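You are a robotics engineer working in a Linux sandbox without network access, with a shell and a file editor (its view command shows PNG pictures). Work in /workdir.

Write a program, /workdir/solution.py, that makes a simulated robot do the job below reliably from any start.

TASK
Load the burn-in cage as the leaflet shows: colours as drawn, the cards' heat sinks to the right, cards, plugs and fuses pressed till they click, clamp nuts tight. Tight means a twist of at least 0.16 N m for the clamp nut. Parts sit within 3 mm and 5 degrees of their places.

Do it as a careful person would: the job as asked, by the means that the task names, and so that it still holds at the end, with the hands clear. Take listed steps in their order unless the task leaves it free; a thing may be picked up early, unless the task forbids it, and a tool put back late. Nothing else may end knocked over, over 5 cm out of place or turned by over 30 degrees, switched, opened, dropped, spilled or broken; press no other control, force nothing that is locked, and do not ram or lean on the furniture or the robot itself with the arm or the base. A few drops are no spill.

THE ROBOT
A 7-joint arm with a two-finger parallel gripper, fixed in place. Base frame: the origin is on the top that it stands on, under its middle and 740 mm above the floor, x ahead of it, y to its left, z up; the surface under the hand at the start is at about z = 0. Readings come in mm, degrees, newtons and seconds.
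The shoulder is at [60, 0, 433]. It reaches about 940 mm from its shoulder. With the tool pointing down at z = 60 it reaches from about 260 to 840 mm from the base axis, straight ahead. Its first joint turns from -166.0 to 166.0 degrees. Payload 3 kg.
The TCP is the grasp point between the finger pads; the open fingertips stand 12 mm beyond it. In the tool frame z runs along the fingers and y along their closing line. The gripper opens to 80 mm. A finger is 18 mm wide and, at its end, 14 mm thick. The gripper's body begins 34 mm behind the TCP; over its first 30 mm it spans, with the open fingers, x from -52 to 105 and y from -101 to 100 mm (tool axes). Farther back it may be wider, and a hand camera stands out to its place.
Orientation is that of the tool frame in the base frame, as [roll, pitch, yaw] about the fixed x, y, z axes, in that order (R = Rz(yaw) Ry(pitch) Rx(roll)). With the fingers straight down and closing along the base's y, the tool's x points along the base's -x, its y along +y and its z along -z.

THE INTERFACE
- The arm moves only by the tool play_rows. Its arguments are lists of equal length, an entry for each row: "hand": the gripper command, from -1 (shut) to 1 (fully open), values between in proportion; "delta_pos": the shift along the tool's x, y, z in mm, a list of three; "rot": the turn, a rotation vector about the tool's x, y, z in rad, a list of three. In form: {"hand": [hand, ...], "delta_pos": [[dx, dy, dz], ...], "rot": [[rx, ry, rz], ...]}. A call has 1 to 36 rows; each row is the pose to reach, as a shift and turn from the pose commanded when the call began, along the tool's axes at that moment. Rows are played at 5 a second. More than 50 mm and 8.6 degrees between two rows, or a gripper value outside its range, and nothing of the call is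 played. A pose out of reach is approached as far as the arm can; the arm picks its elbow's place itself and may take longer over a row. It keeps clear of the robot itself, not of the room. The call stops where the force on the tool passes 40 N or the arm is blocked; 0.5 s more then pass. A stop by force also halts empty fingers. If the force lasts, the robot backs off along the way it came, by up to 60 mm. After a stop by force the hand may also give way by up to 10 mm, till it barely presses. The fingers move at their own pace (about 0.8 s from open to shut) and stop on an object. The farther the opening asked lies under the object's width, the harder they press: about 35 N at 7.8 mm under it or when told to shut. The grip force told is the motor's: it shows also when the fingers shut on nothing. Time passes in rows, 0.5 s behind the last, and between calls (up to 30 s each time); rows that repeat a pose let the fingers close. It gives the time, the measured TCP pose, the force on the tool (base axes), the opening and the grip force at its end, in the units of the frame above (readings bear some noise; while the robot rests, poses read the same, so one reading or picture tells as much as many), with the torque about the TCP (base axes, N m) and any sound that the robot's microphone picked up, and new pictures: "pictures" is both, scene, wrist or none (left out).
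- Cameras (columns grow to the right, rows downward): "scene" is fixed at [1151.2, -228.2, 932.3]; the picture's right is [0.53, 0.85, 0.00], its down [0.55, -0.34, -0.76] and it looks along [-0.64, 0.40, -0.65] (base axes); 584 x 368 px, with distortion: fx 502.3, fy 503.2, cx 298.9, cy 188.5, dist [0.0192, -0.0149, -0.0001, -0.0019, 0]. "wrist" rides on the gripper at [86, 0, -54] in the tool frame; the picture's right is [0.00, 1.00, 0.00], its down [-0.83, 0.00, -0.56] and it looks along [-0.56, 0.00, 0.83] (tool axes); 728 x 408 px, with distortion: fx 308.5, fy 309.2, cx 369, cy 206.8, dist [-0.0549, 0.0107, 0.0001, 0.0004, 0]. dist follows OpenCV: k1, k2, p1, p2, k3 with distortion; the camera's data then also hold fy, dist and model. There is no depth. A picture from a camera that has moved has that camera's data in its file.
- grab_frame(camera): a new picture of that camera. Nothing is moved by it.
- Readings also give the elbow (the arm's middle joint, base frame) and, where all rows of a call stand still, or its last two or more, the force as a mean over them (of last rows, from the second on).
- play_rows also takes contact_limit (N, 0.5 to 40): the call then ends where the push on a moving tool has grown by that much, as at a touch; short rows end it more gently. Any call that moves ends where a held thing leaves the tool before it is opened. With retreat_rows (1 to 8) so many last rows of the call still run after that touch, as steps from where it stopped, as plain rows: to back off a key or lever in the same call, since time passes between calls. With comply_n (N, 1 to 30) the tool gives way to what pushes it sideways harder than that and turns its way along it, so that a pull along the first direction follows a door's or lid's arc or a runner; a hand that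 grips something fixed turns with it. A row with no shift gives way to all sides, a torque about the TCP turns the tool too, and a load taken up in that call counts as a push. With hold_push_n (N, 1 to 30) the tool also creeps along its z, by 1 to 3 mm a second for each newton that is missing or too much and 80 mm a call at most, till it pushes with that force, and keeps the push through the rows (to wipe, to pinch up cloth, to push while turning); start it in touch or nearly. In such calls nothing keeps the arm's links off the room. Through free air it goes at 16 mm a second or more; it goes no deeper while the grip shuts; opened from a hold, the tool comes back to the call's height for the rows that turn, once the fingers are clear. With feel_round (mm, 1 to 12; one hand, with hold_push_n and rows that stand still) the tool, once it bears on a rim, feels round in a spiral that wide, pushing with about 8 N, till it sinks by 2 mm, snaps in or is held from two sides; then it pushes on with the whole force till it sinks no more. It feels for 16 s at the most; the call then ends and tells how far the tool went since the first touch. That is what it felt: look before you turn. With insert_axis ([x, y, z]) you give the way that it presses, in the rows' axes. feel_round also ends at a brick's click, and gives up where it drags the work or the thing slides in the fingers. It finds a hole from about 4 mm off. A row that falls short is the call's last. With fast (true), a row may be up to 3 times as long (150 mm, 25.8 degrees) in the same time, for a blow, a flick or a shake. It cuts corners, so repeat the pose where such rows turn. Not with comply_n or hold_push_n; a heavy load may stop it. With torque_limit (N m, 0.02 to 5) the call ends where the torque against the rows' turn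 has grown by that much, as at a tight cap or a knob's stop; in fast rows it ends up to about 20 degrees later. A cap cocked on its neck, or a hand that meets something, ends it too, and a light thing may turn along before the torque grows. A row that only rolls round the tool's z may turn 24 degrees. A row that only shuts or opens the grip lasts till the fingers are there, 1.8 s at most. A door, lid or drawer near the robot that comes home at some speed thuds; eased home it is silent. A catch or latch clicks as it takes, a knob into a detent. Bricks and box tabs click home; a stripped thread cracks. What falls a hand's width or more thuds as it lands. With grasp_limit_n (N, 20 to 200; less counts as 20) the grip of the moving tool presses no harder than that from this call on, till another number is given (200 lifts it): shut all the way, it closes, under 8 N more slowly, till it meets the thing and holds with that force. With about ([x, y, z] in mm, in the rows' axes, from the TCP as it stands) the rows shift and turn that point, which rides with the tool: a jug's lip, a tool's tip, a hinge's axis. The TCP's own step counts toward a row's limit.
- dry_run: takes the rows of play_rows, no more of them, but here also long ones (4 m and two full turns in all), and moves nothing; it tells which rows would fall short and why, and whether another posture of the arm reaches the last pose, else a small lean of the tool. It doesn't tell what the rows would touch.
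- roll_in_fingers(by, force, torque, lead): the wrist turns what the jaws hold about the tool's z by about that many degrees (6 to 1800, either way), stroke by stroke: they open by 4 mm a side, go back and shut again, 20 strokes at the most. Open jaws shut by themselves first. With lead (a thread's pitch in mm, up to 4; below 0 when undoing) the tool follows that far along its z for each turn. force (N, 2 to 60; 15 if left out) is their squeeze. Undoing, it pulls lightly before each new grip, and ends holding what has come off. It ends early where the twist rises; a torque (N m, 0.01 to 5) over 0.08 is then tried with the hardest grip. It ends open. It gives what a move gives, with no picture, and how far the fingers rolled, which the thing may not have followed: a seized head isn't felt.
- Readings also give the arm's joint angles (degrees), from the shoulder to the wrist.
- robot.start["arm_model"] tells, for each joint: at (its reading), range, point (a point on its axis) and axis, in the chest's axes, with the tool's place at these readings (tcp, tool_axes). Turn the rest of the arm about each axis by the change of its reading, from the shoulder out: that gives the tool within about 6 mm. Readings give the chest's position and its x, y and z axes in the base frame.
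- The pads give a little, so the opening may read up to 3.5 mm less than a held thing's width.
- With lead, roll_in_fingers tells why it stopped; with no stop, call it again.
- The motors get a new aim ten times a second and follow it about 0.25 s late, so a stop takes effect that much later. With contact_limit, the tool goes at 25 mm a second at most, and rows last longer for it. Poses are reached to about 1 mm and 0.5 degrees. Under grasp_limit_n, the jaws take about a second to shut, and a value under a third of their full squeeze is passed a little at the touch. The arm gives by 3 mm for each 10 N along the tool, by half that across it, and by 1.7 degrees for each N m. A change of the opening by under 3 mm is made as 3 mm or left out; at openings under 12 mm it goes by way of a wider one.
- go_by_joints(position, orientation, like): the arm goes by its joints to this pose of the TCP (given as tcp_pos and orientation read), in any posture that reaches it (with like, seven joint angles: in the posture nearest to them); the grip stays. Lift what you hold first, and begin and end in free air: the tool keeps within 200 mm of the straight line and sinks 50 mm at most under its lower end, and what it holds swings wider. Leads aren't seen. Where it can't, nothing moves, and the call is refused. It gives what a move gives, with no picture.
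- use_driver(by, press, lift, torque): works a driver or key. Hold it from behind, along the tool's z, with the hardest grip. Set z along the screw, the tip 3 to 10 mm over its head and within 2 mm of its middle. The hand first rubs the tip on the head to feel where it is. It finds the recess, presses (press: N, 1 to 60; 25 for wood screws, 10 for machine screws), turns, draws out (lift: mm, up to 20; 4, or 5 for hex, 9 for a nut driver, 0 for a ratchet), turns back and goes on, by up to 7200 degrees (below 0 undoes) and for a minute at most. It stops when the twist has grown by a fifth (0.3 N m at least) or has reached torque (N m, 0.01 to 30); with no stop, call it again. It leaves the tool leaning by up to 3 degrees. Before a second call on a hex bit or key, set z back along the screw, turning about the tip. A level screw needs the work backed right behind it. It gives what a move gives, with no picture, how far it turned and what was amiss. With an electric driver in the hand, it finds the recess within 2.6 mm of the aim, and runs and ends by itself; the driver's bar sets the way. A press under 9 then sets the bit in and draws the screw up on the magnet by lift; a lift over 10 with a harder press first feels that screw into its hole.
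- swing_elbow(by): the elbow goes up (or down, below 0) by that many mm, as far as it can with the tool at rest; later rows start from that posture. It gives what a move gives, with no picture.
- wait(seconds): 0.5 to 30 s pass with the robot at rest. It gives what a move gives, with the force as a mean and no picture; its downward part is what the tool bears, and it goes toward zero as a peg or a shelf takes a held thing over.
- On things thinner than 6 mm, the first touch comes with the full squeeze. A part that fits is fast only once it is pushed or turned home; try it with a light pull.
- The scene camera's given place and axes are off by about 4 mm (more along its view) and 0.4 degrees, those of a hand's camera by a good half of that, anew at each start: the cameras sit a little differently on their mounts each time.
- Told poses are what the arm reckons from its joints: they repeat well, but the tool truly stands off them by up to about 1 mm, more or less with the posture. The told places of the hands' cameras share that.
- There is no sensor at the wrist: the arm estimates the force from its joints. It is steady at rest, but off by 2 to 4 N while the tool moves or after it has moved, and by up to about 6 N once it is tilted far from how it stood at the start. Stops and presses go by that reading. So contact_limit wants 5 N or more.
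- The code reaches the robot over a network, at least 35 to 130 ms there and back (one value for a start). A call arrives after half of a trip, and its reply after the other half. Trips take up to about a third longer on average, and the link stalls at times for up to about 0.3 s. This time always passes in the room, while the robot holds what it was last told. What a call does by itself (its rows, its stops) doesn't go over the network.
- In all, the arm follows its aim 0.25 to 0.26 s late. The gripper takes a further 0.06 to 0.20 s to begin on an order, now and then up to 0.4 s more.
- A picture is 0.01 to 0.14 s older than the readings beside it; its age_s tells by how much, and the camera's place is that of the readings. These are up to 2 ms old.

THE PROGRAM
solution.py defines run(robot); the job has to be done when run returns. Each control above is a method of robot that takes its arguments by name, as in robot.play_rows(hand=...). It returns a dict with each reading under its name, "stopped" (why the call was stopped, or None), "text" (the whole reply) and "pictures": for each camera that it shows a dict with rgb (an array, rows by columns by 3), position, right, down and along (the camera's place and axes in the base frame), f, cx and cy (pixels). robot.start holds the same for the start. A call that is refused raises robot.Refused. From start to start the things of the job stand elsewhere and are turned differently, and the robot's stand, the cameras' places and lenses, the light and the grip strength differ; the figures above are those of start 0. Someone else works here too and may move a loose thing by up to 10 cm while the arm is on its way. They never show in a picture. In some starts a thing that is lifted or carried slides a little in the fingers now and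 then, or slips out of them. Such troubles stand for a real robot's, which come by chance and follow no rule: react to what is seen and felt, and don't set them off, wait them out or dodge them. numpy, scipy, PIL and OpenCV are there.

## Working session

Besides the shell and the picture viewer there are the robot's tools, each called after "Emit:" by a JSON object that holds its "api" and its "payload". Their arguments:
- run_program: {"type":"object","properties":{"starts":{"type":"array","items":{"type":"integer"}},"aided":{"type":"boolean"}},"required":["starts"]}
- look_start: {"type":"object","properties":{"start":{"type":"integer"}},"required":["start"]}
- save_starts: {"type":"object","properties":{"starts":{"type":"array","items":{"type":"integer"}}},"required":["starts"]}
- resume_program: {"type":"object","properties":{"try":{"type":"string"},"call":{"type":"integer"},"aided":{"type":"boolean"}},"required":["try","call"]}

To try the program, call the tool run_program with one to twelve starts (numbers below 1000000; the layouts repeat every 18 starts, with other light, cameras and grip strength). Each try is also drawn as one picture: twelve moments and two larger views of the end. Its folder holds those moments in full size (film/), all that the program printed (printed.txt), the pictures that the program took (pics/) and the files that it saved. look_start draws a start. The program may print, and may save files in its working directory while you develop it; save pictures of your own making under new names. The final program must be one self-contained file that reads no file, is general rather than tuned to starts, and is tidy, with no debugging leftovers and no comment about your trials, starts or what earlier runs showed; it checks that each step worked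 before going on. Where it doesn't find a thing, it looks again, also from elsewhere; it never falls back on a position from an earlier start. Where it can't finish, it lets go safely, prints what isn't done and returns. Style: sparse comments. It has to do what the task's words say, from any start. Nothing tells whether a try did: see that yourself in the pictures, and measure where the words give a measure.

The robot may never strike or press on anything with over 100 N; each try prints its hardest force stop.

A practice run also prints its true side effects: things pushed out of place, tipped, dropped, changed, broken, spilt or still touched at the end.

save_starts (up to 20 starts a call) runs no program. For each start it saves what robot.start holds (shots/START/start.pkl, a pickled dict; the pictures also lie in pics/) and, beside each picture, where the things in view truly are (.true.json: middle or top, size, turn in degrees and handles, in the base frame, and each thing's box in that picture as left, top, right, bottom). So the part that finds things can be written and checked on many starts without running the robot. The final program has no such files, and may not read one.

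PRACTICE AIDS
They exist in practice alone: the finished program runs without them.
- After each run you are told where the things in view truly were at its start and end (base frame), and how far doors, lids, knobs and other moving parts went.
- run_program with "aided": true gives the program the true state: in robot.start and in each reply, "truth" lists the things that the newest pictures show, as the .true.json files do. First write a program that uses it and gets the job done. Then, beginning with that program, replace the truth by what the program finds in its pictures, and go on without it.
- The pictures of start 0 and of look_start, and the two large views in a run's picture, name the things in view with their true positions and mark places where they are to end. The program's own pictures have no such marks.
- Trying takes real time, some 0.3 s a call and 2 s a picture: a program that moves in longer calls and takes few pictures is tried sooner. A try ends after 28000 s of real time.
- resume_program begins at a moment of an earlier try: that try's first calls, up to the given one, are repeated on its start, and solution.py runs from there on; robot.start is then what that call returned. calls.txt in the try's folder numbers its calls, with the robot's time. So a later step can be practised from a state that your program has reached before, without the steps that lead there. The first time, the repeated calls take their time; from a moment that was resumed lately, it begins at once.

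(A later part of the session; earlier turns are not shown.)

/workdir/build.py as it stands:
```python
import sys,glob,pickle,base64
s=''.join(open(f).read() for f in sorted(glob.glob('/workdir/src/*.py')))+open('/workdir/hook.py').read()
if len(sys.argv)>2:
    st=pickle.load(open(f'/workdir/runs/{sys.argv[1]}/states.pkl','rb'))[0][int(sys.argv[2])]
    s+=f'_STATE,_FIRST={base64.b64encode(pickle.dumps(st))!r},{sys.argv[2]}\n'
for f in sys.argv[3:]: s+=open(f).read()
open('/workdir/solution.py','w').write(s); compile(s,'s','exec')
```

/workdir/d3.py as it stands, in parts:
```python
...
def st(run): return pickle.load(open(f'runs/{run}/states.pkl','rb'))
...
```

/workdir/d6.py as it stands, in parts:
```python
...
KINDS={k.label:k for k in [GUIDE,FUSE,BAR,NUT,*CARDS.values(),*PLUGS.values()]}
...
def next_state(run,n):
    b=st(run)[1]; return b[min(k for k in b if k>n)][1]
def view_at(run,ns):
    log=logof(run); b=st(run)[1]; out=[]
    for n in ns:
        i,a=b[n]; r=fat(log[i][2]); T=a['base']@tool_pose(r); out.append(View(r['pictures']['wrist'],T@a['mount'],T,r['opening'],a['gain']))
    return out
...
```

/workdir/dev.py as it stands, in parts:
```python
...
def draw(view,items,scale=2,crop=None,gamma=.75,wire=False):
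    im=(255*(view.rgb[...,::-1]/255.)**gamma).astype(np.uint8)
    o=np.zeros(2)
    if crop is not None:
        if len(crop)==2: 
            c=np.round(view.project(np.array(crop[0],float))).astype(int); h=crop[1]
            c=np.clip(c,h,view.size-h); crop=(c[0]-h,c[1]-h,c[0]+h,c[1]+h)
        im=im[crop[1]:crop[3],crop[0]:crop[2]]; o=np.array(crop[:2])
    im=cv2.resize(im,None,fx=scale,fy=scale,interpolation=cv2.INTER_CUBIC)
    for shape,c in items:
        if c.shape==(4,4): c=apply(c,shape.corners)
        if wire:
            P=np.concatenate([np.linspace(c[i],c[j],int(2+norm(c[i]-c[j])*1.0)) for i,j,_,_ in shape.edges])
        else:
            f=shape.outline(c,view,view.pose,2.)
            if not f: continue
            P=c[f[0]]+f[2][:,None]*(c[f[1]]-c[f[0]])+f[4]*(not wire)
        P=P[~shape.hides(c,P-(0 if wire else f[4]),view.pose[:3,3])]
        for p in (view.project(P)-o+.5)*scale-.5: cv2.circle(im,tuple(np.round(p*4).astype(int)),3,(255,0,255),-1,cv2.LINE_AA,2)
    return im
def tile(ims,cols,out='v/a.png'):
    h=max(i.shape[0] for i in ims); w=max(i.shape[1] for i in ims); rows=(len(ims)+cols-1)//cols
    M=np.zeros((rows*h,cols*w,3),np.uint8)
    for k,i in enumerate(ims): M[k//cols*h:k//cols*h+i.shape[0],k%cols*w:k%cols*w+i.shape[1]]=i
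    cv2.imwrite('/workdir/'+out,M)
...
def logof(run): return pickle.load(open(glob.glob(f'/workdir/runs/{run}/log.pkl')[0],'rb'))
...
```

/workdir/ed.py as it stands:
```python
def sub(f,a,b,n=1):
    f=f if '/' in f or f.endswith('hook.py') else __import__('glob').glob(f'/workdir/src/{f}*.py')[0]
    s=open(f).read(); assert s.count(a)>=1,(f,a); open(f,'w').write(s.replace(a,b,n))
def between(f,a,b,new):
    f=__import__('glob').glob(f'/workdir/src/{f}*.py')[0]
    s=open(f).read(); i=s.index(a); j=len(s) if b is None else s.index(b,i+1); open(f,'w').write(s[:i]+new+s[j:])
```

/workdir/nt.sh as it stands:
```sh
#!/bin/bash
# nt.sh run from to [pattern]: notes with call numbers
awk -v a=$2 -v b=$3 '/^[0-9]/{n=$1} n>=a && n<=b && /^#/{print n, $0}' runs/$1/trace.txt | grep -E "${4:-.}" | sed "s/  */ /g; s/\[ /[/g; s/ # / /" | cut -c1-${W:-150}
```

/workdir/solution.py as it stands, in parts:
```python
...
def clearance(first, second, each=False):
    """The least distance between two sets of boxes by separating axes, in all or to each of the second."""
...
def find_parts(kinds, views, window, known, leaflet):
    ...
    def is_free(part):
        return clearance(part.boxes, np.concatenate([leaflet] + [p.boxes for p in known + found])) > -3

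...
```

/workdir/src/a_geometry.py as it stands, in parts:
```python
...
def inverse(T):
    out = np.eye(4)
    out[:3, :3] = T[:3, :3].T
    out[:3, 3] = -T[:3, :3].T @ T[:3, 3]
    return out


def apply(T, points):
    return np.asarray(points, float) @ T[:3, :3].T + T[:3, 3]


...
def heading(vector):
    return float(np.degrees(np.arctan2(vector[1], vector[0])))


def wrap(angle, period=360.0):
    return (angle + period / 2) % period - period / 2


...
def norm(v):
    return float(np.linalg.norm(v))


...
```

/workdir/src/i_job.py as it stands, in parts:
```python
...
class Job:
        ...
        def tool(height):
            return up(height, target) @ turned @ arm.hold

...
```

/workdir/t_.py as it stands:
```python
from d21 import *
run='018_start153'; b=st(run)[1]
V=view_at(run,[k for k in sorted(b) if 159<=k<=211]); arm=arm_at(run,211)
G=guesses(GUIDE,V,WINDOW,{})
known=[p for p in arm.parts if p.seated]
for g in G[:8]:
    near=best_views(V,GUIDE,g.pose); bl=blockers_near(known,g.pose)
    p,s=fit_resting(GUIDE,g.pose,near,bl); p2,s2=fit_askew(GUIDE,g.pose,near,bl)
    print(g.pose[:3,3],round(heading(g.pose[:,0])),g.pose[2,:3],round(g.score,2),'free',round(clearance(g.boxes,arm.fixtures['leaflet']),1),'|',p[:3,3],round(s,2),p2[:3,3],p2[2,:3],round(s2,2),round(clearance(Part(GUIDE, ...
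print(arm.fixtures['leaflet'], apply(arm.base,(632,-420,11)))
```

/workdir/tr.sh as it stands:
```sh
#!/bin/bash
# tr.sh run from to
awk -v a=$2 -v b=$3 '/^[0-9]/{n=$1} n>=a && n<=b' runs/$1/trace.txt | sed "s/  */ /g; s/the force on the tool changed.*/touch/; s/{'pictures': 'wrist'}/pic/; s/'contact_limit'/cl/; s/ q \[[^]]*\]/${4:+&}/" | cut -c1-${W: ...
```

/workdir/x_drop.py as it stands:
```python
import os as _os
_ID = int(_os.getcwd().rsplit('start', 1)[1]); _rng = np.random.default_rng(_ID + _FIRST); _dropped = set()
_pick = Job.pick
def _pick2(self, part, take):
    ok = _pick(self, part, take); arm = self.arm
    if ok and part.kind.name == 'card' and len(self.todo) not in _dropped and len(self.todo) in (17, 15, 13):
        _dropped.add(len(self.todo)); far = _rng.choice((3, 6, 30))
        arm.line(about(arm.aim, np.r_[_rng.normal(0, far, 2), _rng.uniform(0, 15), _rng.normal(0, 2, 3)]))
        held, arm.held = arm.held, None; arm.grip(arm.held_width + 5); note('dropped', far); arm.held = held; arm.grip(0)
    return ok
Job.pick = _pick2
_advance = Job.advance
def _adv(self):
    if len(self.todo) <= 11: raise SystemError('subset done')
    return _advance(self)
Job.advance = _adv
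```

```bash
cd /workdir && cat > /tmp/e.py <<'EOF'
import sys; sys.path.insert(0,'/workdir')
from ed import *
sub('g1','''        return clearance(part.boxes, np.concatenate([leaflet] + [p.boxes for p in known + found])) > -3''','''        return clearance(part.boxes, leaflet) > -10 and all(clearance(part.boxes, p.boxes) > -3 for p in known + found)''')
EOF
python3 /tmp/e.py && python3 t_.py | tail -1 && timeout 500 python3 ev_find.py 016 | cut -c1-200; python3 build.py && cat x_drop.py >> solution.py
```

```text
  [215.   151.    76.5    1.  ]]] [-248.62  213.15   11.  ]
016_start109 19 28 fuse[413.-60.5]0.71e[-40.-41.8] nut[167.121.15]0.87e[99.99.99] nut[261.198.10]0.62e[99.99.99]A
016_start110 19 22 fuse[409.-29.9]0.64e[1.-56.-4]A nut[280.111.15]0.87e[99.99.99] nut[210.167.15]0.81e[99.99.99]
016_start112 19 22 nut[265.164.15]0.80e[-113.-19.0]
016_start117 19 21 fuse[316.-4.13]0.61e[59.-98.-0] nut[179.127.15]0.69e[99.99.99] nut[270.140.15]0.66e[99.99.99]
016_start119 19 19 nut[173.127.15]0.79e[99.99.99] nut[282.111.15]0.79e[99.99.99]
016_start122 19 38 fuse[318.16.13]0.48e[-16.-68.-0] nut[274.157.15]0.39e[99.99.99] nut[196.175.15]0.37e[99.99.99]
guide [0.47 0.53 0.65] [0.59 1.47]
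card [0.49 0.57 0.63] [1.63 2.31]
plug [0.38 0.41 0.69] [0.74 1.46]
fuse [0.48 0.5  0.61] [ 0.75 68.65]
bar [0.49 0.57 0.82] [0.55 1.27]
nut [0.37 0.38 0.79] [171.47 171.47]
```

Emit:
{"api": "run_program", "payload": {"starts": [162,163,164,171,173,176], "aided": true}}

```text
start 162: the program ran to its end; ended at 1587 s after 773 calls; force stops 0; side effects: none; picture: runs/019_start162/film.png
truly, at the start (base frame, mm): card guide middle [-3.0, 383.0, 33.0], turned 0.0 degrees; card guide middle [-3.0, 439.0, 33.0], turned 180.0 degrees; hold-down bar middle [515.0, 357.0, 20.0], turned 0.0 degrees; red driver card middle [10.0, 305.0, 50.0], turned 0.0 degrees; red load plug middle [480.0, 215.0, 23.0], turned 0.0 degrees; blue driver card middle [-98.0, 305.0, 50.0], turned 0.0 degrees; blue load plug middle [530.0, 277.0, 23.0], turned 0.0 degrees; yellow driver card middle [46.0, 305.0, 50.0], turned 0.0 degrees; yellow load plug middle [436.0, 236.0, 16.0], turned 0.0 degrees; yellow driver card middle [-62.0, 305.0, 50.0], turned 0.0 degrees; yellow load plug middle [480.0, 277.0, 23.0], turned 0.0 degrees; red driver card middle [82.0, 305.0, 50.0], turned 0.0 degrees; red load plug middle [416.0, 282.0, 16.0], turned 19.0 degrees; blue driver card middle [-26.0, 305.0, 50.0], turned 0.0 degrees; blue load plug middle [495.0, 158.0, 8.0], turned -44.0 degrees; cartridge fuse middle [617.0, 158.0, 5.0], turned 50.0 degrees
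truly, at the end (base frame, mm): card guide middle [253.0, 361.0, 57.0], turned -178.0 degrees; card guide middle [256.0, 277.0, 57.0], turned 3.0 degrees; hold-down bar middle [515.0, 357.0, 20.0], turned 0.0 degrees; red driver card middle [175.0, 316.0, 74.0], turned 2.0 degrees; red load plug middle [480.0, 215.0, 23.0], turned 0.0 degrees; blue driver card middle [336.0, 323.0, 74.0], turned 2.0 degrees; blue load plug middle [530.0, 277.0, 23.0], turned 0.0 degrees; yellow driver card middle [240.0, 319.0, 74.0], turned 2.0 degrees; yellow load plug middle [436.0, 236.0, 16.0], turned -13.0 degrees; yellow driver card middle [272.0, 321.0, 74.0], turned 2.0 degrees; yellow load plug middle [480.0, 277.0, 23.0], turned 0.0 degrees; red driver card middle [115.0, 285.0, 38.0], turned -8.0 degrees; red load plug middle [416.0, 282.0, 16.0], turned 1.0 degrees; blue driver card middle [208.0, 318.0, 74.0], turned 2.0 degrees; blue load plug middle [495.0, 158.0, 8.0], turned -44.0 degrees; cartridge fuse middle [617.0, 158.0, 5.0], turned 50.0 degrees
! 88 the red card slipped out of the fingers
! 225 the blue card did not go in
! 321 the yellow card slipped out of the fingers
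! 409 the red card slipped out of the fingers
! 456 the red card was not gripped well
! 523 no red card lay where it could be gripped
! 566 no red card lay where it could be gripped
! 601 no red card was found within reach
! 635 no red card was found within reach
! 669 no red card was found within reach
! 703 no red card was found within reach
! 737 no red card was found within reach
! 771 no red card was found within reach
Stopped because no red card was found within reach. Not done: red card, red plug, blue plug, yellow plug, yellow plug, red plug, blue plug, fuse, fuse, bar, nut, nut.
calls 773 cpu 430

start 163: the program ran to its end; ended at 1033 s after 524 calls; force stops 0; side effects: none; picture: runs/019_start163/film.png
truly, at the start (base frame, mm): card guide middle [97.0, 383.0, 33.0], turned 0.0 degrees; card guide middle [97.0, 439.0, 33.0], turned 180.0 degrees; hold-down bar middle [615.0, 357.0, 20.0], turned 0.0 degrees; red driver card middle [110.0, 305.0, 50.0], turned 0.0 degrees; red load plug middle [585.0, 191.0, 16.0], turned -130.0 degrees; blue driver card middle [2.0, 305.0, 50.0], turned 0.0 degrees; blue load plug middle [643.0, 270.0, 16.0], turned -142.0 degrees; yellow driver card middle [146.0, 305.0, 50.0], turned 0.0 degrees; yellow load plug middle [542.0, 195.0, 16.0], turned 116.0 degrees; yellow driver card middle [38.0, 305.0, 50.0], turned 0.0 degrees; yellow load plug middle [594.0, 319.0, 16.0], turned -91.0 degrees; red driver card middle [182.0, 305.0, 50.0], turned 0.0 degrees; red load plug middle [530.0, 277.0, 23.0], turned 0.0 degrees; blue driver card middle [74.0, 305.0, 50.0], turned 0.0 degrees; blue load plug middle [630.0, 215.0, 23.0], turned 0.0 degrees; cartridge fuse middle [728.0, 186.0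, 13.0], turned 132.0 degrees
truly, at the end (base frame, mm): card guide middle [356.0, 366.0, 57.0], turned 180.0 degrees; card guide middle [356.0, 282.0, 57.0], turned 0.0 degrees; red driver card middle [405.0, 323.0, 74.0], turned 0.0 degrees; blue driver card middle [308.0, 324.0, 74.0], turned 0.0 degrees; blue load plug middle [643.0, 270.0, 16.0], turned -133.0 degrees; yellow driver card middle [340.0, 325.0, 74.0], turned 0.0 degrees; yellow driver card middle [373.0, 324.0, 74.0], turned 0.0 degrees; yellow load plug middle [594.0, 319.0, 16.0], turned -87.0 degrees; red driver card middle [277.0, 325.0, 74.0], turned 0.0 degrees; red load plug middle [530.0, 277.0, 23.0], turned 0.0 degrees; blue driver card middle [437.0, 324.0, 74.0], turned 0.0 degrees; cage base middle [355.0, 287.0, 69.0], turned 0.0 degrees; burn-in kit board middle [355.0, 327.0, 22.0], turned 0.0 degrees; cage leaflet middle [334.0, 614.0, 133.0], turned -1.0 degrees
! 86 the red card slipped out of the fingers
! 215 the yellow card slipped out of the fingers
! 302 the blue card slipped out of the fingers
subset done

calls 524 cpu 250

start 164: the program ran to its end; ended at 1909 s after 903 calls; force stops 0; side effects: none; picture: runs/019_start164/film.png
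truly, at the start (base frame, mm): card guide middle [753.0, 267.0, 33.0], turned 180.0 degrees; card guide middle [753.0, 211.0, 33.0], turned 0.0 degrees; hold-down bar middle [235.0, 293.0, 20.0], turned -180.0 degrees; red driver card middle [740.0, 345.0, 50.0], turned -180.0 degrees; red load plug middle [270.0, 435.0, 23.0], turned -180.0 degrees; blue driver card middle [848.0, 345.0, 50.0], turned -180.0 degrees; blue load plug middle [219.0, 327.0, 16.0], turned 160.0 degrees; yellow driver card middle [704.0, 345.0, 50.0], turned -180.0 degrees; yellow load plug middle [307.0, 486.0, 13.0], turned 90.0 degrees; yellow driver card middle [812.0, 345.0, 50.0], turned -180.0 degrees; yellow load plug middle [251.0, 350.0, 16.0], turned 169.0 degrees; red driver card middle [668.0, 345.0, 50.0], turned -180.0 degrees; red load plug middle [317.0, 330.0, 16.0], turned 116.0 degrees; blue driver card middle [776.0, 345.0, 50.0], turned -180.0 degrees; blue load plug middle [226.0, 456.0, 16.0], turned 52.0 degrees; cartridge fuse middle [85.0, 449.0, 5.0], turned 87.0 degrees
truly, at the end (base frame, mm): card guide middle [492.0, 281.0, 57.0], turned -1.0 degrees; card guide middle [494.0, 365.0, 57.0], turned 178.0 degrees; hold-down bar middle [235.0, 293.0, 20.0], turned -180.0 degrees; red driver card middle [891.0, 259.0, 14.0], turned -22.0 degrees; red load plug middle [270.0, 435.0, 23.0], turned -180.0 degrees; blue driver card middle [412.0, 325.0, 74.0], turned 179.0 degrees; blue load plug middle [219.0, 327.0, 16.0], turned 158.0 degrees; yellow driver card middle [508.0, 323.0, 74.0], turned 178.0 degrees; yellow load plug middle [307.0, 487.0, 13.0], turned 90.0 degrees; yellow driver card middle [476.0, 324.0, 74.0], turned 179.0 degrees; yellow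 load plug middle [251.0, 350.0, 16.0], turned 165.0 degrees; red driver card middle [572.0, 322.0, 74.0], turned 178.0 degrees; red load plug middle [317.0, 330.0, 16.0], turned 119.0 degrees; blue driver card middle [540.0, 322.0, 74.0], turned 179.0 degrees; blue load plug middle [226.0, 456.0, 16.0], turned 56.0 degrees; cartridge fuse middle [85.0, 449.0, 5.0], turned 87.0 degrees
! 88 the red card slipped out of the fingers
! 129 the red card was not gripped well
! 171 the red card slipped out of the fingers
! 261 the red card slipped out of the fingers
! 362 the yellow card slipped out of the fingers
! 469 the yellow card did not click home
! 545 the red card slipped out of the fingers
! 606 no red card lay where it could be gripped
! 647 no red card lay where it could be gripped
! 688 no red card lay where it could be gripped
! 731 no red card lay where it could be gripped
! 772 no red card lay where it could be gripped
! 814 no red card lay where it could be gripped
! 857 no red card lay where it could be gripped
! 901 the red card was not gripped well
Stopped because the red card was not gripped well. Not done: red card, red plug, blue plug, yellow plug, yellow plug, red plug, blue plug, fuse, fuse, bar, nut, nut.
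calls 903 cpu 484

start 171: the program ran to its end; ended at 916 s after 468 calls; force stops 0; side effects: none; picture: runs/019_start171/film.png
truly, at the start (base frame, mm): card guide middle [721.0, -344.0, 33.0], turned 135.0 degrees; card guide middle [682.0, -383.0, 33.0], turned -45.0 degrees; hold-down bar middle [373.0, 41.0, 20.0], turned 135.0 degrees; red driver card middle [767.0, -280.0, 50.0], turned 135.0 degrees; red load plug middle [487.0, 97.0, 16.0], turned 96.0 degrees; blue driver card middle [844.0, -356.0, 50.0], turned 135.0 degrees; blue load plug middle [419.0, 108.0, 23.0], turned 135.0 degrees; yellow driver card middle [742.0, -254.0, 50.0], turned 135.0 degrees; yellow load plug middle [523.0, 70.0, 16.0], turned 69.0 degrees; yellow driver card middle [818.0, -331.0, 50.0], turned 135.0 degrees; yellow load plug middle [455.0, 73.0, 23.0], turned 135.0 degrees; red driver card middle [717.0, -229.0, 50.0], turned 135.0 degrees; red load plug middle [490.0, 37.0, 23.0], turned 135.0 degrees; blue driver card middle [793.0, -305.0, 50.0], turned 135.0 degrees; blue load plug middle [465.0, 175.0, 16.0], turned -48.0 degrees; cartridge fuse middle [413.0, 245.0, 13.0], turned 49.0 degrees
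truly, at the end (base frame, mm): card guide middle [551.0, -150.0, 57.0], turned -45.0 degrees; card guide middle [611.0, -90.0, 57.0], turned 135.0 degrees; hold-down bar middle [373.0, 41.0, 20.0], turned 135.0 degrees; red driver card middle [637.0, -175.0, 74.0], turned 135.0 degrees; red load plug middle [487.0, 97.0, 16.0], turned 94.0 degrees; blue driver card middle [524.0, -62.0, 74.0], turned 135.0 degrees; blue load plug middle [419.0, 108.0, 23.0], turned 135.0 degrees; yellow driver card middle [592.0, -130.0, 74.0], turned 135.0 degrees; yellow load plug middle [523.0, 70.0, 16.0], turned 71.0 degrees; yellow driver card middle [569.0, -107.0, 74.0], turned 135.0 degrees; yellow load plug middle [455.0, 73.0, 23.0], turned 135.0 degrees; red driver card middle [547.0, -84.0, 74.0], turned 135.0 degrees; red load plug middle [490.0, 37.0, 23.0], turned 135.0 degrees; blue driver card middle [615.0, -153.0, 74.0], turned 135.0 degrees; blue load plug middle [465.0, 175.0, 16.0], turned -39.0 degrees; cartridge fuse middle [413.0, 245.0, 13.0], turned 49.0 degrees
! 87 the red card slipped out of the fingers
! 173 the yellow card slipped out of the fingers
! 261 the red card slipped out of the fingers
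! 322 no red card lay where it could be gripped
! 363 no red card lay where it could be gripped
subset done

calls 468 cpu 195

start 173: the program ran to its end; ended at 3863 s after 1936 calls; force stops 0; side effects: none; picture: runs/019_start173/film.png
truly, at the start (base frame, mm): card guide middle [269.0, 273.0, 33.0], turned -45.0 degrees; card guide middle [308.0, 313.0, 33.0], turned 135.0 degrees; hold-down bar middle [617.0, -112.0, 20.0], turned -45.0 degrees; red driver card middle [222.0, 209.0, 50.0], turned -45.0 degrees; red load plug middle [438.0, -212.0, 12.0], turned -135.0 degrees; blue driver card middle [146.0, 285.0, 50.0], turned -45.0 degrees; blue load plug middle [571.0, -179.0, 23.0], turned -45.0 degrees; yellow driver card middle [248.0, 183.0, 50.0], turned -45.0 degrees; yellow load plug middle [445.0, -151.0, 16.0], turned -8.0 degrees; yellow driver card middle [172.0, 260.0, 50.0], turned -45.0 degrees; yellow load plug middle [535.0, -143.0, 23.0], turned -45.0 degrees; red driver card middle [273.0, 158.0, 50.0], turned -45.0 degrees; red load plug middle [501.0, -76.0, 16.0], turned -87.0 degrees; blue driver card middle [197.0, 234.0, 50.0], turned -45.0 degrees; blue load plug middle [489.0, -265.0, 8.0], turned -56.0 degrees; cartridge fuse middle [646.0, -304.0, 5.0], turned 7.0 degrees
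truly, at the end (base frame, mm): card guide middle [439.0, 78.0, 57.0], turned 135.0 degrees; card guide middle [380.0, 19.0, 57.0], turned -45.0 degrees; hold-down bar middle [617.0, -112.0, 20.0], turned -45.0 degrees; red driver card middle [354.0, 105.0, 74.0], turned -45.0 degrees; red load plug middle [438.0, -212.0, 12.0], turned -135.0 degrees; blue driver card middle [376.0, 81.0, 74.0], turned -45.0 degrees; blue load plug middle [571.0, -179.0, 23.0], turned -45.0 degrees; yellow driver card middle [399.0, 60.0, 74.0], turned -45.0 degrees; yellow load plug middle [445.0, -151.0, 16.0], turned -24.0 degrees; yellow driver card middle [422.0, 36.0, 74.0], turned -46.0 degrees; yellow load plug middle [535.0, -143.0, 23.0], turned -45.0 degrees; red driver card middle [410.0, 336.0, 7.0], turned -3.0 degrees; red load plug middle [501.0, -76.0, 16.0], turned -88.0 degrees; blue driver card middle [467.0, -9.0, 74.0], turned -45.0 degrees; blue load plug middle [489.0, -265.0, 8.0], turned -56.0 degrees; cartridge fuse middle [646.0, -304.0, 5.0], turned 7.0 degrees
! 137 the red card slipped out of the fingers
! 244 the red card is not where it was
! 329 the red card is not where it was
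! 428 the red card is not where it was
! 534 the red card is not where it was
! 679 something lies where a part was to be set down
! 682 a part could not be set down
! 846 the yellow card slipped out of the fingers
! 1154 no yellow card was found within reach
! 1215 the yellow card slipped out of the fingers
! 1329 no red card lay where it could be gripped
! 1408 no red card lay where it could be gripped
! 1513 the red card slipped out of the fingers
! 1606 no red card lay where it could be gripped
! 1707 no red card lay where it could be gripped
! 1753 no red card lay where it could be gripped
! 1853 no red card lay where it could be gripped
! 1934 no red card lay where it could be gripped
Stopped because no red card lay where it could be gripped. Not done: red card, red plug, blue plug, yellow plug, yellow plug, red plug, blue plug, fuse, fuse, bar, nut, nut.
calls 1936 cpu 1038

start 176: the program ran to its end; ended at 1489 s after 747 calls; force stops 0; side effects: none; picture: runs/019_start176/film.png
truly, at the start (base frame, mm): card guide middle [703.0, 217.0, 33.0], turned -180.0 degrees; card guide middle [703.0, 161.0, 33.0], turned 0.0 degrees; hold-down bar middle [185.0, 243.0, 20.0], turned -180.0 degrees; red driver card middle [690.0, 295.0, 50.0], turned -180.0 degrees; red load plug middle [193.0, 381.0, 16.0], turned 63.0 degrees; blue driver card middle [798.0, 295.0, 50.0], turned -180.0 degrees; blue load plug middle [170.0, 323.0, 23.0], turned -180.0 degrees; yellow driver card middle [654.0, 295.0, 50.0], turned -180.0 degrees; yellow load plug middle [291.0, 372.0, 16.0], turned 77.0 degrees; yellow driver card middle [762.0, 295.0, 50.0], turned -180.0 degrees; yellow load plug middle [210.0, 300.0, 16.0], turned -166.0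 degrees; red driver card middle [618.0, 295.0, 50.0], turned -180.0 degrees; red load plug middle [270.0, 323.0, 23.0], turned -180.0 degrees; blue driver card middle [726.0, 295.0, 50.0], turned -180.0 degrees; blue load plug middle [174.0, 433.0, 13.0], turned 90.0 degrees; cartridge fuse middle [143.0, 362.0, 13.0], turned 93.0 degrees
truly, at the end (base frame, mm): card guide middle [445.0, 234.0, 57.0], turned 0.0 degrees; card guide middle [445.0, 319.0, 57.0], turned -180.0 degrees; hold-down bar middle [185.0, 243.0, 20.0], turned -180.0 degrees; red driver card middle [396.0, 277.0, 74.0], turned -180.0 degrees; red load plug middle [193.0, 381.0, 16.0], turned 70.0 degrees; blue driver card middle [364.0, 277.0, 74.0], turned -180.0 degrees; blue load plug middle [170.0, 323.0, 23.0], turned -180.0 degrees; yellow driver card middle [428.0, 277.0, 74.0], turned -180.0 degrees; yellow load plug middle [291.0, 372.0, 16.0], turned 83.0 degrees; yellow driver card middle [460.0, 277.0, 74.0], turned -180.0 degrees; yellow load plug middle [210.0, 300.0, 16.0], turned -178.0 degrees; red driver card middle [524.0, 277.0, 74.0], turned -180.0 degrees; red load plug middle [270.0, 323.0, 23.0], turned -180.0 degrees; blue driver card middle [492.0, 277.0, 74.0], turned -180.0 degrees; blue load plug middle [174.0, 434.0, 13.0], turned 90.0 degrees; cartridge fuse middle [143.0, 362.0, 13.0], turned 93.0 degrees
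! 86 the red card slipped out of the fingers
! 131 the red card was not gripped well
! 173 the red card slipped out of the fingers
! 255 the yellow card slipped out of the fingers
! 403 the red card slipped out of the fingers
! 466 no red card lay where it could be gripped
! 507 no red card lay where it could be gripped
! 549 no red card lay where it could be gripped
! 592 no red card lay where it could be gripped
! 636 no red card lay where it could be gripped
subset done

calls 747 cpu 390
```

```bash
cd /workdir; ./nt.sh 019_start162 80 235 "board|move|TROUBLE|shove|set down|dropped|fallen|set in|felt|pushed|press" | cut -c1-170
```

```text
87 dropped 6
88 TROUBLE the red card slipped out of the fingers
130 fallen red card [-256. 70. 42.] [-254.47 39.15 41.61] [-0.58 -0.82 -0. ] 0.75
130 move red card 55 [-244, 76, 59] yaw-89 lean-27/23 w15+10 c12.5 [-232, 152, 93] yaw-94 lean1/-13 w12+10 c16.7
145 set down [-0.72 0.63 -0.4 ]
175 fallen red card [-274. 184. 6.] [-274.23 150.35 11.97] [1. -0. 0.08] 0.76
175 move red card 11 [-274, 190, 23] yaw-91 lean-43/0 w40+10 c5.2 [-72, 37, 114] yaw-0 lean42/0 w40+10 c5.3
188 board [0.22 -0.4 0.02] -0.0 1.0
189 board [0.25 -0.58 -0.23] 0.01 0.98
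191 set in red card [-0.25 0.17 5.65]
192 pushed 0.12109434616091619 1
195 move blue card 3 [-283, 22, 92] yaw-90 lean-22/-0 w12+10 c1.1 [-48, 41, 116] yaw-90 lean-22/0 w12+7 c2.2
206 board [-0.09 -0. -0.11] 0.03 0.89
207 board [-0.29 0.05 -0.06] -0.06 0.87
209 set in blue card [0.47 0.26 39.05]
210 board [-0.11 0.24 -0.34] -0.06 0.86
212 set in blue card [0.29 -0.02 39.08]
213 felt [2.23 -1.72 33.12]
214 board [-0.2 0.08 -0.13] -0.01 0.84
216 set in blue card [-0.57 -0.96 37.49]
217 felt [1.04 -1.31 34.5 ]
218 board [-0.12 0.26 -0. ] -0.06 0.91
220 set in blue card [-1.12 -0.47 35.41]
221 felt [-4.26 2.18 36.27]
222 board [0.17 0.34 0.06] -0.03 0.91
224 set in blue card [-0.95 2.84 39.31]
225 felt [2.73 2.59 34.86]
225 TROUBLE the blue card did not go in
232 set down [0.12 0.08 20.59]
233 set down [0.12 0.18 20.59]
```

```bash
cd /workdir && ./nt.sh 019_start164 80 480 "board|move|TROUBLE|shove|set down|dropped|fallen|set in|felt|pushed|press" | cut -c1-170
```

```text
87 dropped 6
88 TROUBLE the red card slipped out of the fingers
123 fallen red card [-118. 10. 54.] [-143.14 7.9 38.77] [-0.69 0.01 0.73] 0.91
123 move red card 74 [-123, 3, 73] yaw21 lean-29/-13 w42+10 c17.1 [-26, -185, 16] yaw-30 lean23/-0 w40+10 c15.3
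129 TROUBLE the red card was not gripped well
163 fallen red card [-118. 16. 54.] [-143.08 14.37 38.08] [-0.71 0.01 0.71] 0.9
163 move red card 77 [-124, -23, 62] yaw-102 lean14/21 w8+10 c21.1 [-77, -139, 88] yaw79 lean0/-11 w2+10 c26.0
171 TROUBLE the red card slipped out of the fingers
209 fallen red card [-202. -98. 24.] [-195.34 -69.59 12.08] [1. 0. 0.08] 0.75
209 move red card 39 [-201, -106, 25] yaw-98 lean-15/0 w40+10 c6.1 [-28, -185, 17] yaw-30 lean-15/0 w40+10 c3.4
221 set down [-0.77 -0.18 1.09]
254 fallen red card [-28. -176. 6.] [-60.28 -165.31 6.53] [1. -0. -0.02] 0.73
254 move red card 15 [-26, -185, 15] yaw150 lean-39/0 w40+10 c5.1 [-71, 37, 113] yaw-0 lean52/0 w40+10 c9.6
261 TROUBLE the red card slipped out of the fingers
298 fallen red card [-46. -182. 6.] [-76.24 -168.53 4. ] [1. 0. 0.08] 0.82
298 move red card 13 [-41, -187, 15] yaw152 lean-43/-0 w40+10 c5.8 [-72, 37, 114] yaw-0 lean42/0 w40+10 c7.1
311 board [-0.12 0.39 -0. ] -0.1 0.46
312 board [1.46 0.85 -0.14] -0.61 0.47
314 set in red card [-0.36 -0.24 40.54]
315 board [1.81 0.69 -0.15] -0.73 0.5
317 set in red card [0.08 0.02 40.55]
318 felt [-1.73 0.61 40.3 ]
319 board [1.57 0.72 -0.16] -0.7 0.57
321 set in red card [0.99 3.05 6. ]
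322 pushed 0.4414921204418789 1
334 move blue card 2 [-282, 21, 90] yaw90 lean12/-1 w12+7 c0.9 [-48, 39, 113] yaw90 lean12/0 w12+7 c1.4
345 board [2.15 4.3 -0.27] -1.26 0.85
346 board [2.1 3.68 -0.33] -0.76 0.66
348 set in blue card [0.54 -0.02 5.98]
349 pushed 0.37597768446133273 1
352 move yellow card 4 [-210, 14, 92] yaw90 lean-22/0 w12+10 c1.3 [-16, 33, 116] yaw90 lean-22/0 w12+7 c2.3
361 dropped 3
362 TROUBLE the yellow card slipped out of the fingers
397 fallen yellow card [-178. -8. 54.] [-187.51 21.54 43. ] [-0.78 0.48 0.4 ] 0.88
397 move yellow card 70 [-172, 3, 74] yaw-151 lean15/-12 w19+10 c15.6 [65, -170, 23] yaw-120 lean-17/0 w16+10 c14.5
411 set down [-0.28 -0.68 0.84]
442 fallen yellow card [62. -176. 6.] [30.17 -166.12 9.4 ] [-1. 0. -0.07] 0.66
442 move yellow card 23 [65, -186, 15] yaw150 lean-47/0 w40+10 c7.8 [-25, 37, 126] yaw-180 lean47/0 w40+10 c15.0
453 board [1.03 1.41 0.09] -0.22 0.61
454 board [-0.32 1.92 -0.45] -0.04 0.61
456 set in yellow card [0.15 0.49 39.2 ]
457 board [-0.24 1.32 -0.33] -0.03 0.49
459 set in yellow card [-0.43 0.56 40.52]
460 felt [2. 1.13 5.67]
462 press way [-16, 37, 126] yaw-180 lean0/0 w0+0 c2.4
467 press 10 5.6 0
468 press 22 2.9 1
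469 TROUBLE the yellow card did not click home
```

```bash
cd /workdir && ./nt.sh 019_start162 225 330 "board|move|TROUBLE|shove|set down|dropped|fallen|set in|felt|pushed|press|hold|sits" | cut -c1-150; ./tr.sh 019_start162 196 212 | cut -c1-150; echo; ./tr.sh 019_start164 122 130 | cut -c1-150;  ./tr.sh 019_start164 167 172 | cut -c1-150
```

```text
225 felt [2.73 2.59 34.86]
225 TROUBLE the blue card did not go in
230 hold blue card [-0.69 1.03] -0.3 0.96
232 set down [0.12 0.08 20.59]
233 set down [0.12 0.18 20.59]
241 hold blue card [-0.07 -0.08] -0.0 1.0
243 set down [-0.49 0.21 -1.53]
253 sits blue card [0. 0. 0.] [0. 0. 0.] 0.0
282 fallen blue card [170. -158. 12.] [163.49 -190.89 3.96] [1. 0. 0.08] 0.91
282 move blue card 12 [162, -152, 16] yaw-88 lean-38/-0 w40+10 c6.2 [-39, 37, 114] yaw-0 lean47/0 w40+10 c6.3
293 hold blue card [2.1 -1.14] 1.1 0.79
293 board [0.26 -0.36 -0. ] 0.05 1.0
294 hold blue card [0.02 -0.05] 0.0 0.79
294 board [0.37 -0.02 -0.23] -0.06 0.92
296 set in blue card [0.4 0.72 39.66]
297 hold blue card [0.03 -0.08] -0.1 0.77
297 board [0.05 -0.01 -0.19] -0.12 0.92
299 set in blue card [0.35 0.77 39.55]
300 felt [1.32 0.84 23.34]
301 hold blue card [0.04 -0.04] -0.1 0.79
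301 board [0.23 -0.01 -0.13] -0.05 0.92
303 set in blue card [0.72 0.09 39.5 ]
304 felt [3.33 -0.3 4.3 ]
305 pushed -1.0309998026044411 1
308 sits blue card [0.44 0.57 -0.37] [-0.29 0.85 -0.54] 0.93
308 move yellow card 7 [-210, 18, 94] yaw-179 lean-0/0 w40+10 c3.6 [-16, 37, 118] yaw-180 lean-0/0 w40+10 c3.0
320 dropped 3
321 TROUBLE the yellow card slipped out of the fingers
330 sits yellow card [0. 0. 0.] [0. 0. 0.] 0.0
196 go_b t394 [-176.2 37.8 170.9] F [-4. -2. -1.] o 50.0 
197 go_b t397 [-282.5 21.7 162.4] F [-1. -0. 0.] o 50.0 
198 play t398 [-282.3 21.7 162.4] F [-1. -0. 0.] o 50.0 pic 
 T blue driver card [-281.2 17.4 50. ] 0 1
# sight blue card [-282.19 17.09 50. ] [0.45 0.2 ] 0.94
199 play t399 [-281.8 21.4 118.7] F [-2. -1. -0.] o 22.1 pic 
 T blue driver card [-281.2 17.4 50. ] 0 1
# sight blue card [-282.34 17.16 49.98] [0.17 0.09] 0.93
200 play t401 [-282.1 21.4 92.7] F [-2. 0. -1.] o 22.1 {cl: 7} 
201 play t402 [-282.1 21.3 92.7] F [-2. -0. -1.] o 11.3 
202 play t404 [-281.7 21.4 171.3] F [-2. -1. -0.] o 11.3 
203 go_b t405 [-170.8 58.8 240.9] F [-1. -2. -0.] o 10.9 
204 go_b t406 [-48. 41. 320.6] F [-2. -2. -2.] o 10.9 
205 go_b t408 [-47.8 41.1 210.7] F [-2. -1. 0.] o 10.9 
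206 play t408 [-47.8 41.1 210.8] F [-2. -1. 0.] o 10.9 pic 
 T blue driver card [-46.3 39.1 165. ] 0 3
# hold blue card [-0.88 2.27] 0.1 0.96
# board [-0.09 -0. -0.11] 0.03 0.89
207 play t411 [-47.8 41.1 170.8] F [-2. -1. -0.] o 10.9 pic 
 T blue driver card [-46.3 39.1 125. ] 0 3
# hold blue card [-0.05 0.02] -0.0 0.96
# board [-0.29 0.05 -0.06] -0.06 0.87
208 play t412 [-47.8 41.1 162.1] F [-1. -2. -1.] o 10.9 
209 play t413 [-47.7 41.2 158.2] F [-2. -2. 1.] o 10.9 {cl: 7} stopped in row 4: touch
# set in blue card [ 0.47 0.26 39.05]
210 play t414 [-47.7 40.9 169.3] F [-2. -2. -1.] o 10.9 pic 
 T blue driver card [-46.3 39.1 123. ] 0 3
# hold blue card [-0.03 0.04] -0.0 0.96
# board [-0.11 0.24 -0.34] -0.06 0.86
211 play t416 [-48.1 40.7 161.8] F [-2. -1. -0.] o 10.9 
212 play t417 [-47.7 41.1 158. ] F [-3. -2. -0.] o 10.9 {cl: 7} stopped in row 4: touch
# set in blue card [ 0.29 -0.02 39.08]

122 go_b t238 [-113. -18.7 192.4] F [-0. -2. -1.] o 79.8 
123 play t238 [-113. -18.8 192.4] F [-1. -2. -1.] o 79.8 pic 
 T red driver card [-141.8 8. 37. ] -3 42
# fallen red card [-118. 10. 54.] [-143.14 7.9 38.77] [-0.69 0.01 0.73] 0.91
# stock 19 yc[-210,18,50]0.66 bc[-355,18,50]0.63 bc[-283,18,50]0.61 rc[-246,18,50]0.58 yc[-319,18,50]0.58 yp[244,13,16]0.78 rp[225,-73,23]0.77 bp[269,
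# CHECKPOINT 123 step 2
# move red card 74 [-123, 3, 73] yaw21 lean-29/-13 w42+10 c17.1 [-26, -185, 16] yaw-30 lean23/-0 w40+10 c15.3
124 go_b t254 [-118.3 -11.2 140.8] F [2. 0. 0.] o 79.8 
125 play t255 [-118.3 -11.2 140.7] F [2. 0. 0.] o 51.8 pic 
 T red driver card [-141.8 8. 37. ] -3 42
# sight red card [-143.05 7.9 38.7 ] [0.11 0.37] 0.87
126 play t256 [-119.8 -7.3 121.1] F [ 2. -0. 1.] o 51.8 pic 
 T red driver card [-141.8 8. 37. ] -3 42
# sight red card [-143.02 7.82 38.7 ] [0.09 0.25] 0.88
127 play t259 [-123.4 3. 72.5] F [2. 0. 0.] o 51.8 {cl: 7} 
128 play t261 [-125.2 -3.5 82.7] F [ -1. -12. 14.] o 0.0 
129 play t263 [-125.5 -3.5 83.2] F [ 2. -1. -1.] o 51.8 
# TROUBLE the red card was not gripped well
130 play t265 [-116.9 -15.1 161.1] F [ 2. -1. 0.] o 51.8 
167 play t350 [-107.2 -27.1 108.5] F [-1. -2. -1.] o 17.8 pic 
 T red driver card [-140.8 14. 36. ] -1 44
# sight red card [-142.83 14.15 37.69] [0.22 0.4 ] 0.84
168 play t353 [-124.6 -23.3 62.4] F [-1. -3. -2.] o 17.8 {cl: 7} 
169 play t354 [-126.6 -24.3 66.2] F [-4. -3. 4.] o 3.5 
170 play t356 [-120.3 -23.2 90.7] F [-17. -1. -5.] o 1.0 {cl: 18} 
171 play t358 [-113.9 -25.7 169.2] F [-0. -2. -0.] o 0.3 
# TROUBLE the red card slipped out of the fingers
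172 play t360 [-114.1 -25.9 169.7] F [-0. -2. -0.] o 9.1 
```

```bash
cd /workdir && cat > d24.py <<'EOF'
from d6 import *
import sys
def track(run,name,lo=0,hi=99999,near=None):
    log=logof(run); b=st(run)[1]; last=None
    for n in sorted(b):
        if not lo<=n<=hi: continue
        i,a=b[n]; r=log[i][2]
        ts=[(apply(a['base'],t['centre']),t) for t in r.get('truth',[]) if name in t['name']]
        if near is not None: ts=[x for x in ts if norm(x[0][:len(near)]-near)<25]
        s=' '.join(f"{P.round(0).astype(int).tolist()} y{wrap(t['yaw']+heading(a['base'][:,0]),180):.0f} t{t['tilt']}" for P,t in sorted(ts,key=lambda x:x[0][1]))
        if s and s!=last: print(n,s); last=s
if __name__=='__main__':
    track(sys.argv[1],sys.argv[2],int(sys.argv[3]),int(sys.argv[4]),np.array(sys.argv[5:],float) if sys.argv[5:] else None)
EOF
python3 d24.py 019_start162 guide 70 800 0 79 57 | head -30; echo; python3 d24.py 019_start164 guide 70 900 0 79 57 | head -30; ./tr.sh 019_start162 212 226 | cut -c1-330
```

```text
78 [0, 79, 57] y0 t0
214 [1, 79, 57] y0 t0
222 [0, 79, 57] y0 t0
230 [1, 79, 57] y0 t0
301 [0, 79, 57] y0 t0
308 [1, 79, 57] y0 t0
398 [1, 80, 57] y0 t0
460 [-2, 74, 57] y2 t0

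78 [0, 79, 57] y-0 t0
133 [3, 82, 57] y-1 t0
325 [4, 82, 57] y-1 t0
352 [3, 82, 57] y-1 t0
473 [3, 82, 57] y-2 t0
599 [3, 82, 57] y-1 t0
212 play t417 [-47.7 41.1 158. ] F [-3. -2. -0.] o 10.9 {cl: 7} stopped in row 4: touch
# set in blue card [ 0.29 -0.02 39.08]
213 play t434 [-45.9 38.6 152.1] F [-3. -3. 6.] o 11.1 {'hold_push_n': 8, 'feel_round': 2.0, 'insert_axis': [-0.3733993265504223, -0.0016262443266900125, 0.9276692828056134]} the tool went since the first touch
# felt [ 2.23 -1.72 33.12]
214 play t436 [-48. 39.9 167.4] F [-2. -1. -1.] o 11.1 pic 
 T blue driver card [-47.3 44.1 122. ] 1 12
# hold blue card [-0.69 0.15] -7.3 0.97
# board [-0.2 0.08 -0.13] -0.01 0.84
215 play t438 [-48.9 40.3 160.2] F [-2. -1. -0.] o 11.1 
216 play t439 [-48.5 40.8 156.6] F [-4. -1. 0.] o 11.1 {cl: 7} stopped in row 4: touch
# set in blue card [-0.57 -0.96 37.49]
217 play t456 [-47.1 39.5 153.7] F [-2. -1. 6.] o 11.1 {'hold_push_n': 8, 'feel_round': 3.0, 'insert_axis': [-0.48823815942916565, 0.006186547319665683, 0.8726885047423749]} the tool went since the first touch:
# felt [ 1.04 -1.31 34.5 ]
218 play t457 [-49. 41.1 167.6] F [-3. -3. -1.] o 11.1 pic 
 T blue driver card [-48.3 42.1 122. ] -1 9
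# hold blue card [-0.17 -0.15] -0.0 0.86
# board [-0.12 0.26 -0. ] -0.06 0.91
219 play t459 [-49. 40.8 159.9] F [-3. -2. -0.] o 11.1 
220 play t461 [-48.8 41.2 154.6] F [-2. -1. 1.] o 11.1 {cl: 7} stopped in row 5: touch
# set in blue card [-1.12 -0.47 35.41]
221 play t478 [-52.3 44.5 155.4] F [ -2. -11. 10.] o 11.1 {'hold_push_n': 8, 'feel_round': 4.0, 'insert_axis': [-0.48900479596726315, 0.005560857888715375, 0.8722633698491281]} the tool went since the first tou
# felt [-4.26 2.18 36.27]
222 play t479 [-48.8 43.3 166.9] F [-2. -1. -1.] o 11.1 pic 
 T blue driver card [-47.3 45.1 121. ] 0 10
# hold blue card [-0.65 1.92] -8.4 1.0
# board [0.17 0.34 0.06] -0.03 0.91
223 play t481 [-48.8 45. 160.5] F [-3. -1. -1.] o 10.9 
224 play t482 [-48.5 45.7 159.9] F [-3. -2. 0.] o 10.9 {cl: 7} stopped in row 3: touch
# set in blue card [-0.95 2.84 39.31]
225 play t500 [-44.3 44. 155.6] F [-4. -5. 8.] o 11.1 {'hold_push_n': 8, 'feel_round': 5.0, 'insert_axis': [-0.6105393818768073, -0.0007150935803158662, 0.7919855755117373]} the tool went since the first touch:
# felt [ 2.73 2.59 34.86]
# TROUBLE the blue card did not go in
226 play t501 [-45.3 43.8 212.5] F [-2. -1. -1.] o 11.1 
```

```bash
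cd /workdir && grep -h "set in .* card" runs/01[5689]_*/trace.txt | sed 's/[][]/ /g' | awk '{k=($NF>30)?"top":($NF>8?"mid":"in"); c[k]++} END{for(k in c) print k,c[k]}'; for r in runs/01[569]_*; do awk -v r=$r '/^[0-9]/{n=$1} /^# move .* card/{m=$0} /^# set in .* card/{gsub(/[][]/," "); if($NF>8) print r,n,$0, "|", substr(m,index(m,"] yaw")+2,200)}' $r/trace.txt; done | sed 's/  */ /g' | cut -c6-190
cat > t_.py <<'EOF'
from d6 import *
run='019_start162'; ns=[207,214,218,222]; V=view_at(run,ns); ims=[]
for n,v in zip(ns,V):
    a=next_state(run,n); k=KINDS[a['parts'][a['held']]['kind']]; P=v.tool@inverse(a['hold'])
    ims.append(draw(v,[(k.shape,P)],3,(270,100,470,408)))
tile(ims,4)
EOF
sed -i 's/view.rgb\[/view.photo.rgb().clip(0,255)[/' dev.py; python3 t_.py
```

```text
in 88
mid 6
top 32
015_start90 137 # set in blue card -0.05 0.46 34.2 | yaw-89 lean-22/-0 w12+10 c1.1 [-48, 41, 116] yaw-90 lean-22/0 w12+7 c2.2
015_start90 140 # set in blue card 0.44 -0.07 34.89 | yaw-89 lean-22/-0 w12+10 c1.1 [-48, 41, 116] yaw-90 lean-22/0 w12+7 c2.2
015_start90 144 # set in blue card -1.13 -3.31 34.9 | yaw-89 lean-22/-0 w12+10 c1.1 [-48, 41, 116] yaw-90 lean-22/0 w12+7 c2.2
015_start90 148 # set in blue card -1.07 -5.28 38.82 | yaw-89 lean-22/-0 w12+10 c1.1 [-48, 41, 116] yaw-90 lean-22/0 w12+7 c2.2
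015_start90 152 # set in blue card -1.8 -3.74 39.08 | yaw-89 lean-22/-0 w12+10 c1.1 [-48, 41, 116] yaw-90 lean-22/0 w12+7 c2.2
015_start90 208 # set in blue card -0.36 -0.41 38.78 | yaw91 lean22/0 w12+10 c1.1 [-48, 41, 116] yaw90 lean22/0 w12+7 c2.3
015_start90 211 # set in blue card -0.18 -0.28 37.7 | yaw91 lean22/0 w12+10 c1.1 [-48, 41, 116] yaw90 lean22/0 w12+7 c2.3
015_start92 181 # set in blue card -0.38 -0.09 39.67 | yaw-180 lean-32/0 w40+10 c4.8 [86, 37, 116] yaw-180 lean-32/0 w40+10 c7.1
015_start92 184 # set in blue card -0.49 -0.12 38.59 | yaw-180 lean-32/0 w40+10 c4.8 [86, 37, 116] yaw-180 lean-32/0 w40+10 c7.1
015_start92 188 # set in blue card 0.82 0.2 34.18 | yaw-180 lean-32/0 w40+10 c4.8 [86, 37, 116] yaw-180 lean-32/0 w40+10 c7.1
015_start92 192 # set in blue card 0.64 0.08 35.29 | yaw-180 lean-32/0 w40+10 c4.8 [86, 37, 116] yaw-180 lean-32/0 w40+10 c7.1
015_start92 196 # set in blue card -0.81 0.23 35.16 | yaw-180 lean-32/0 w40+10 c4.8 [86, 37, 116] yaw-180 lean-32/0 w40+10 c7.1
016_start112 197 # set in blue card 0.71 -0.43 40.38 | yaw0 lean22/-0 w40+10 c6.8 [84, 37, 117] yaw-0 lean22/0 w40+10 c4.1
016_start112 200 # set in blue card 0.06 0.12 40.5 | yaw0 lean22/-0 w40+10 c6.8 [84, 37, 117] yaw-0 lean22/0 w40+10 c4.1
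019_start162 209 # set in blue card 0.47 0.26 39.05 | yaw-90 lean-22/-0 w12+10 c1.1 [-48, 41, 116] yaw-90 lean-22/0 w12+7 c2.2
019_start162 212 # set in blue card 0.29 -0.02 39.08 | yaw-90 lean-22/-0 w12+10 c1.1 [-48, 41, 116] yaw-90 lean-22/0 w12+7 c2.2
019_start162 216 # set in blue card -0.57 -0.96 37.49 | yaw-90 lean-22/-0 w12+10 c1.1 [-48, 41, 116] yaw-90 lean-22/0 w12+7 c2.2
019_start162 220 # set in blue card -1.12 -0.47 35.41 | yaw-90 lean-22/-0 w12+10 c1.1 [-48, 41, 116] yaw-90 lean-22/0 w12+7 c2.2
019_start162 224 # set in blue card -0.95 2.84 39.31 | yaw-90 lean-22/-0 w12+10 c1.1 [-48, 41, 116] yaw-90 lean-22/0 w12+7 c2.2
019_start162 296 # set in blue card 0.4 0.72 39.66 | yaw-88 lean-38/-0 w40+10 c6.2 [-39, 37, 114] yaw-0 lean47/0 w40+10 c6.3
019_start162 299 # set in blue card 0.35 0.77 39.55 | yaw-88 lean-38/-0 w40+10 c6.2 [-39, 37, 114] yaw-0 lean47/0 w40+10 c6.3
019_start162 303 # set in blue card 0.72 0.09 39.5 | yaw-88 lean-38/-0 w40+10 c6.2 [-39, 37, 114] yaw-0 lean47/0 w40+10 c6.3
019_start162 510 # set in blue card 0.21 -0.1 39.29 | yaw0 lean22/-0 w40+10 c6.7 [84, 37, 117] yaw-0 lean22/0 w40+10 c4.1
019_start162 513 # set in blue card 0.04 0.2 40.44 | yaw0 lean22/-0 w40+10 c6.7 [84, 37, 117] yaw-0 lean22/0 w40+10 c4.1
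019_start163 433 # set in blue card 0.16 0.21 40.1 | yaw150 lean30/0 w40+10 c4.6 [71, 37, 131] yaw-0 lean-59/0 w40+10 c17.9
019_start163 436 # set in blue card -0.28 0.65 39.9 | yaw150 lean30/0 w40+10 c4.6 [71, 37, 131] yaw-0 lean-59/0 w40+10 c17.9
019_start163 514 # set in yellow card 0.8 -0.28 12.11 | yaw99 lean-43/-0 w40+10 c6.1 [24, 37, 126] yaw-0 lean42/0 w40+10 c11.4
019_start164 314 # set in red card -0.36 -0.24 40.54 | yaw152 lean-43/-0 w40+10 c5.8 [-72, 37, 114] yaw-0 lean42/0 w40+10 c7.1
019_start164 317 # set in red card 0.08 0.02 40.55 | yaw152 lean-43/-0 w40+10 c5.8 [-72, 37, 114] yaw-0 lean42/0 w40+10 c7.1
019_start164 456 # set in yellow card 0.15 0.49 39.2 | yaw150 lean-47/0 w40+10 c7.8 [-25, 37, 126] yaw-180 lean47/0 w40+10 c15.0
019_start164 459 # set in yellow card -0.43 0.56 40.52 | yaw150 lean-47/0 w40+10 c7.8 [-25, 37, 126] yaw-180 lean47/0 w40+10 c15.0
019_start171 156 # set in blue card -0.39 -0.46 8.64 | yaw90 lean12/-0 w12+10 c0.5 [-48, 39, 113] yaw90 lean12/0 w12+7 c1.4
019_start171 457 # set in red card -0.71 -0.13 12.28 | yaw153 lean-38/0 w40+10 c5.8 [57, 37, 126] yaw-0 lean47/0 w40+10 c15.0
019_start173 799 # set in red card 0.12 0.31 11.89 | yaw-90 lean-21/3 w12+10 c2.1 [-80, 50, 128] yaw-90 lean-22/0 w12+5 c8.2
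019_start173 823 # set in blue card -0.05 -0.38 39.12 | yaw-90 lean0/-0 w12+10 c0.9 [-48, 37, 113] yaw-90 lean-0/0 w12+7 c1.2
019_start173 826 # set in blue card -0.5 -0.64 38.89 | yaw-90 lean0/-0 w12+10 c0.9 [-48, 37, 113] yaw-90 lean-0/0 w12+7 c1.2
019_start176 365 # set in yellow card 0.39 0.38 12.47 | yaw149 lean-47/-0 w40+10 c7.8 [-25, 37, 126] yaw-180 lean47/0 w40+10 c15.0
019_start176 734 # set in red card -0.18 0.7 12.15 | yaw149 lean-43/-0 w40+10 c5.9 [56, 37, 126] yaw-0 lean42/0 w40+10 c13.6
```

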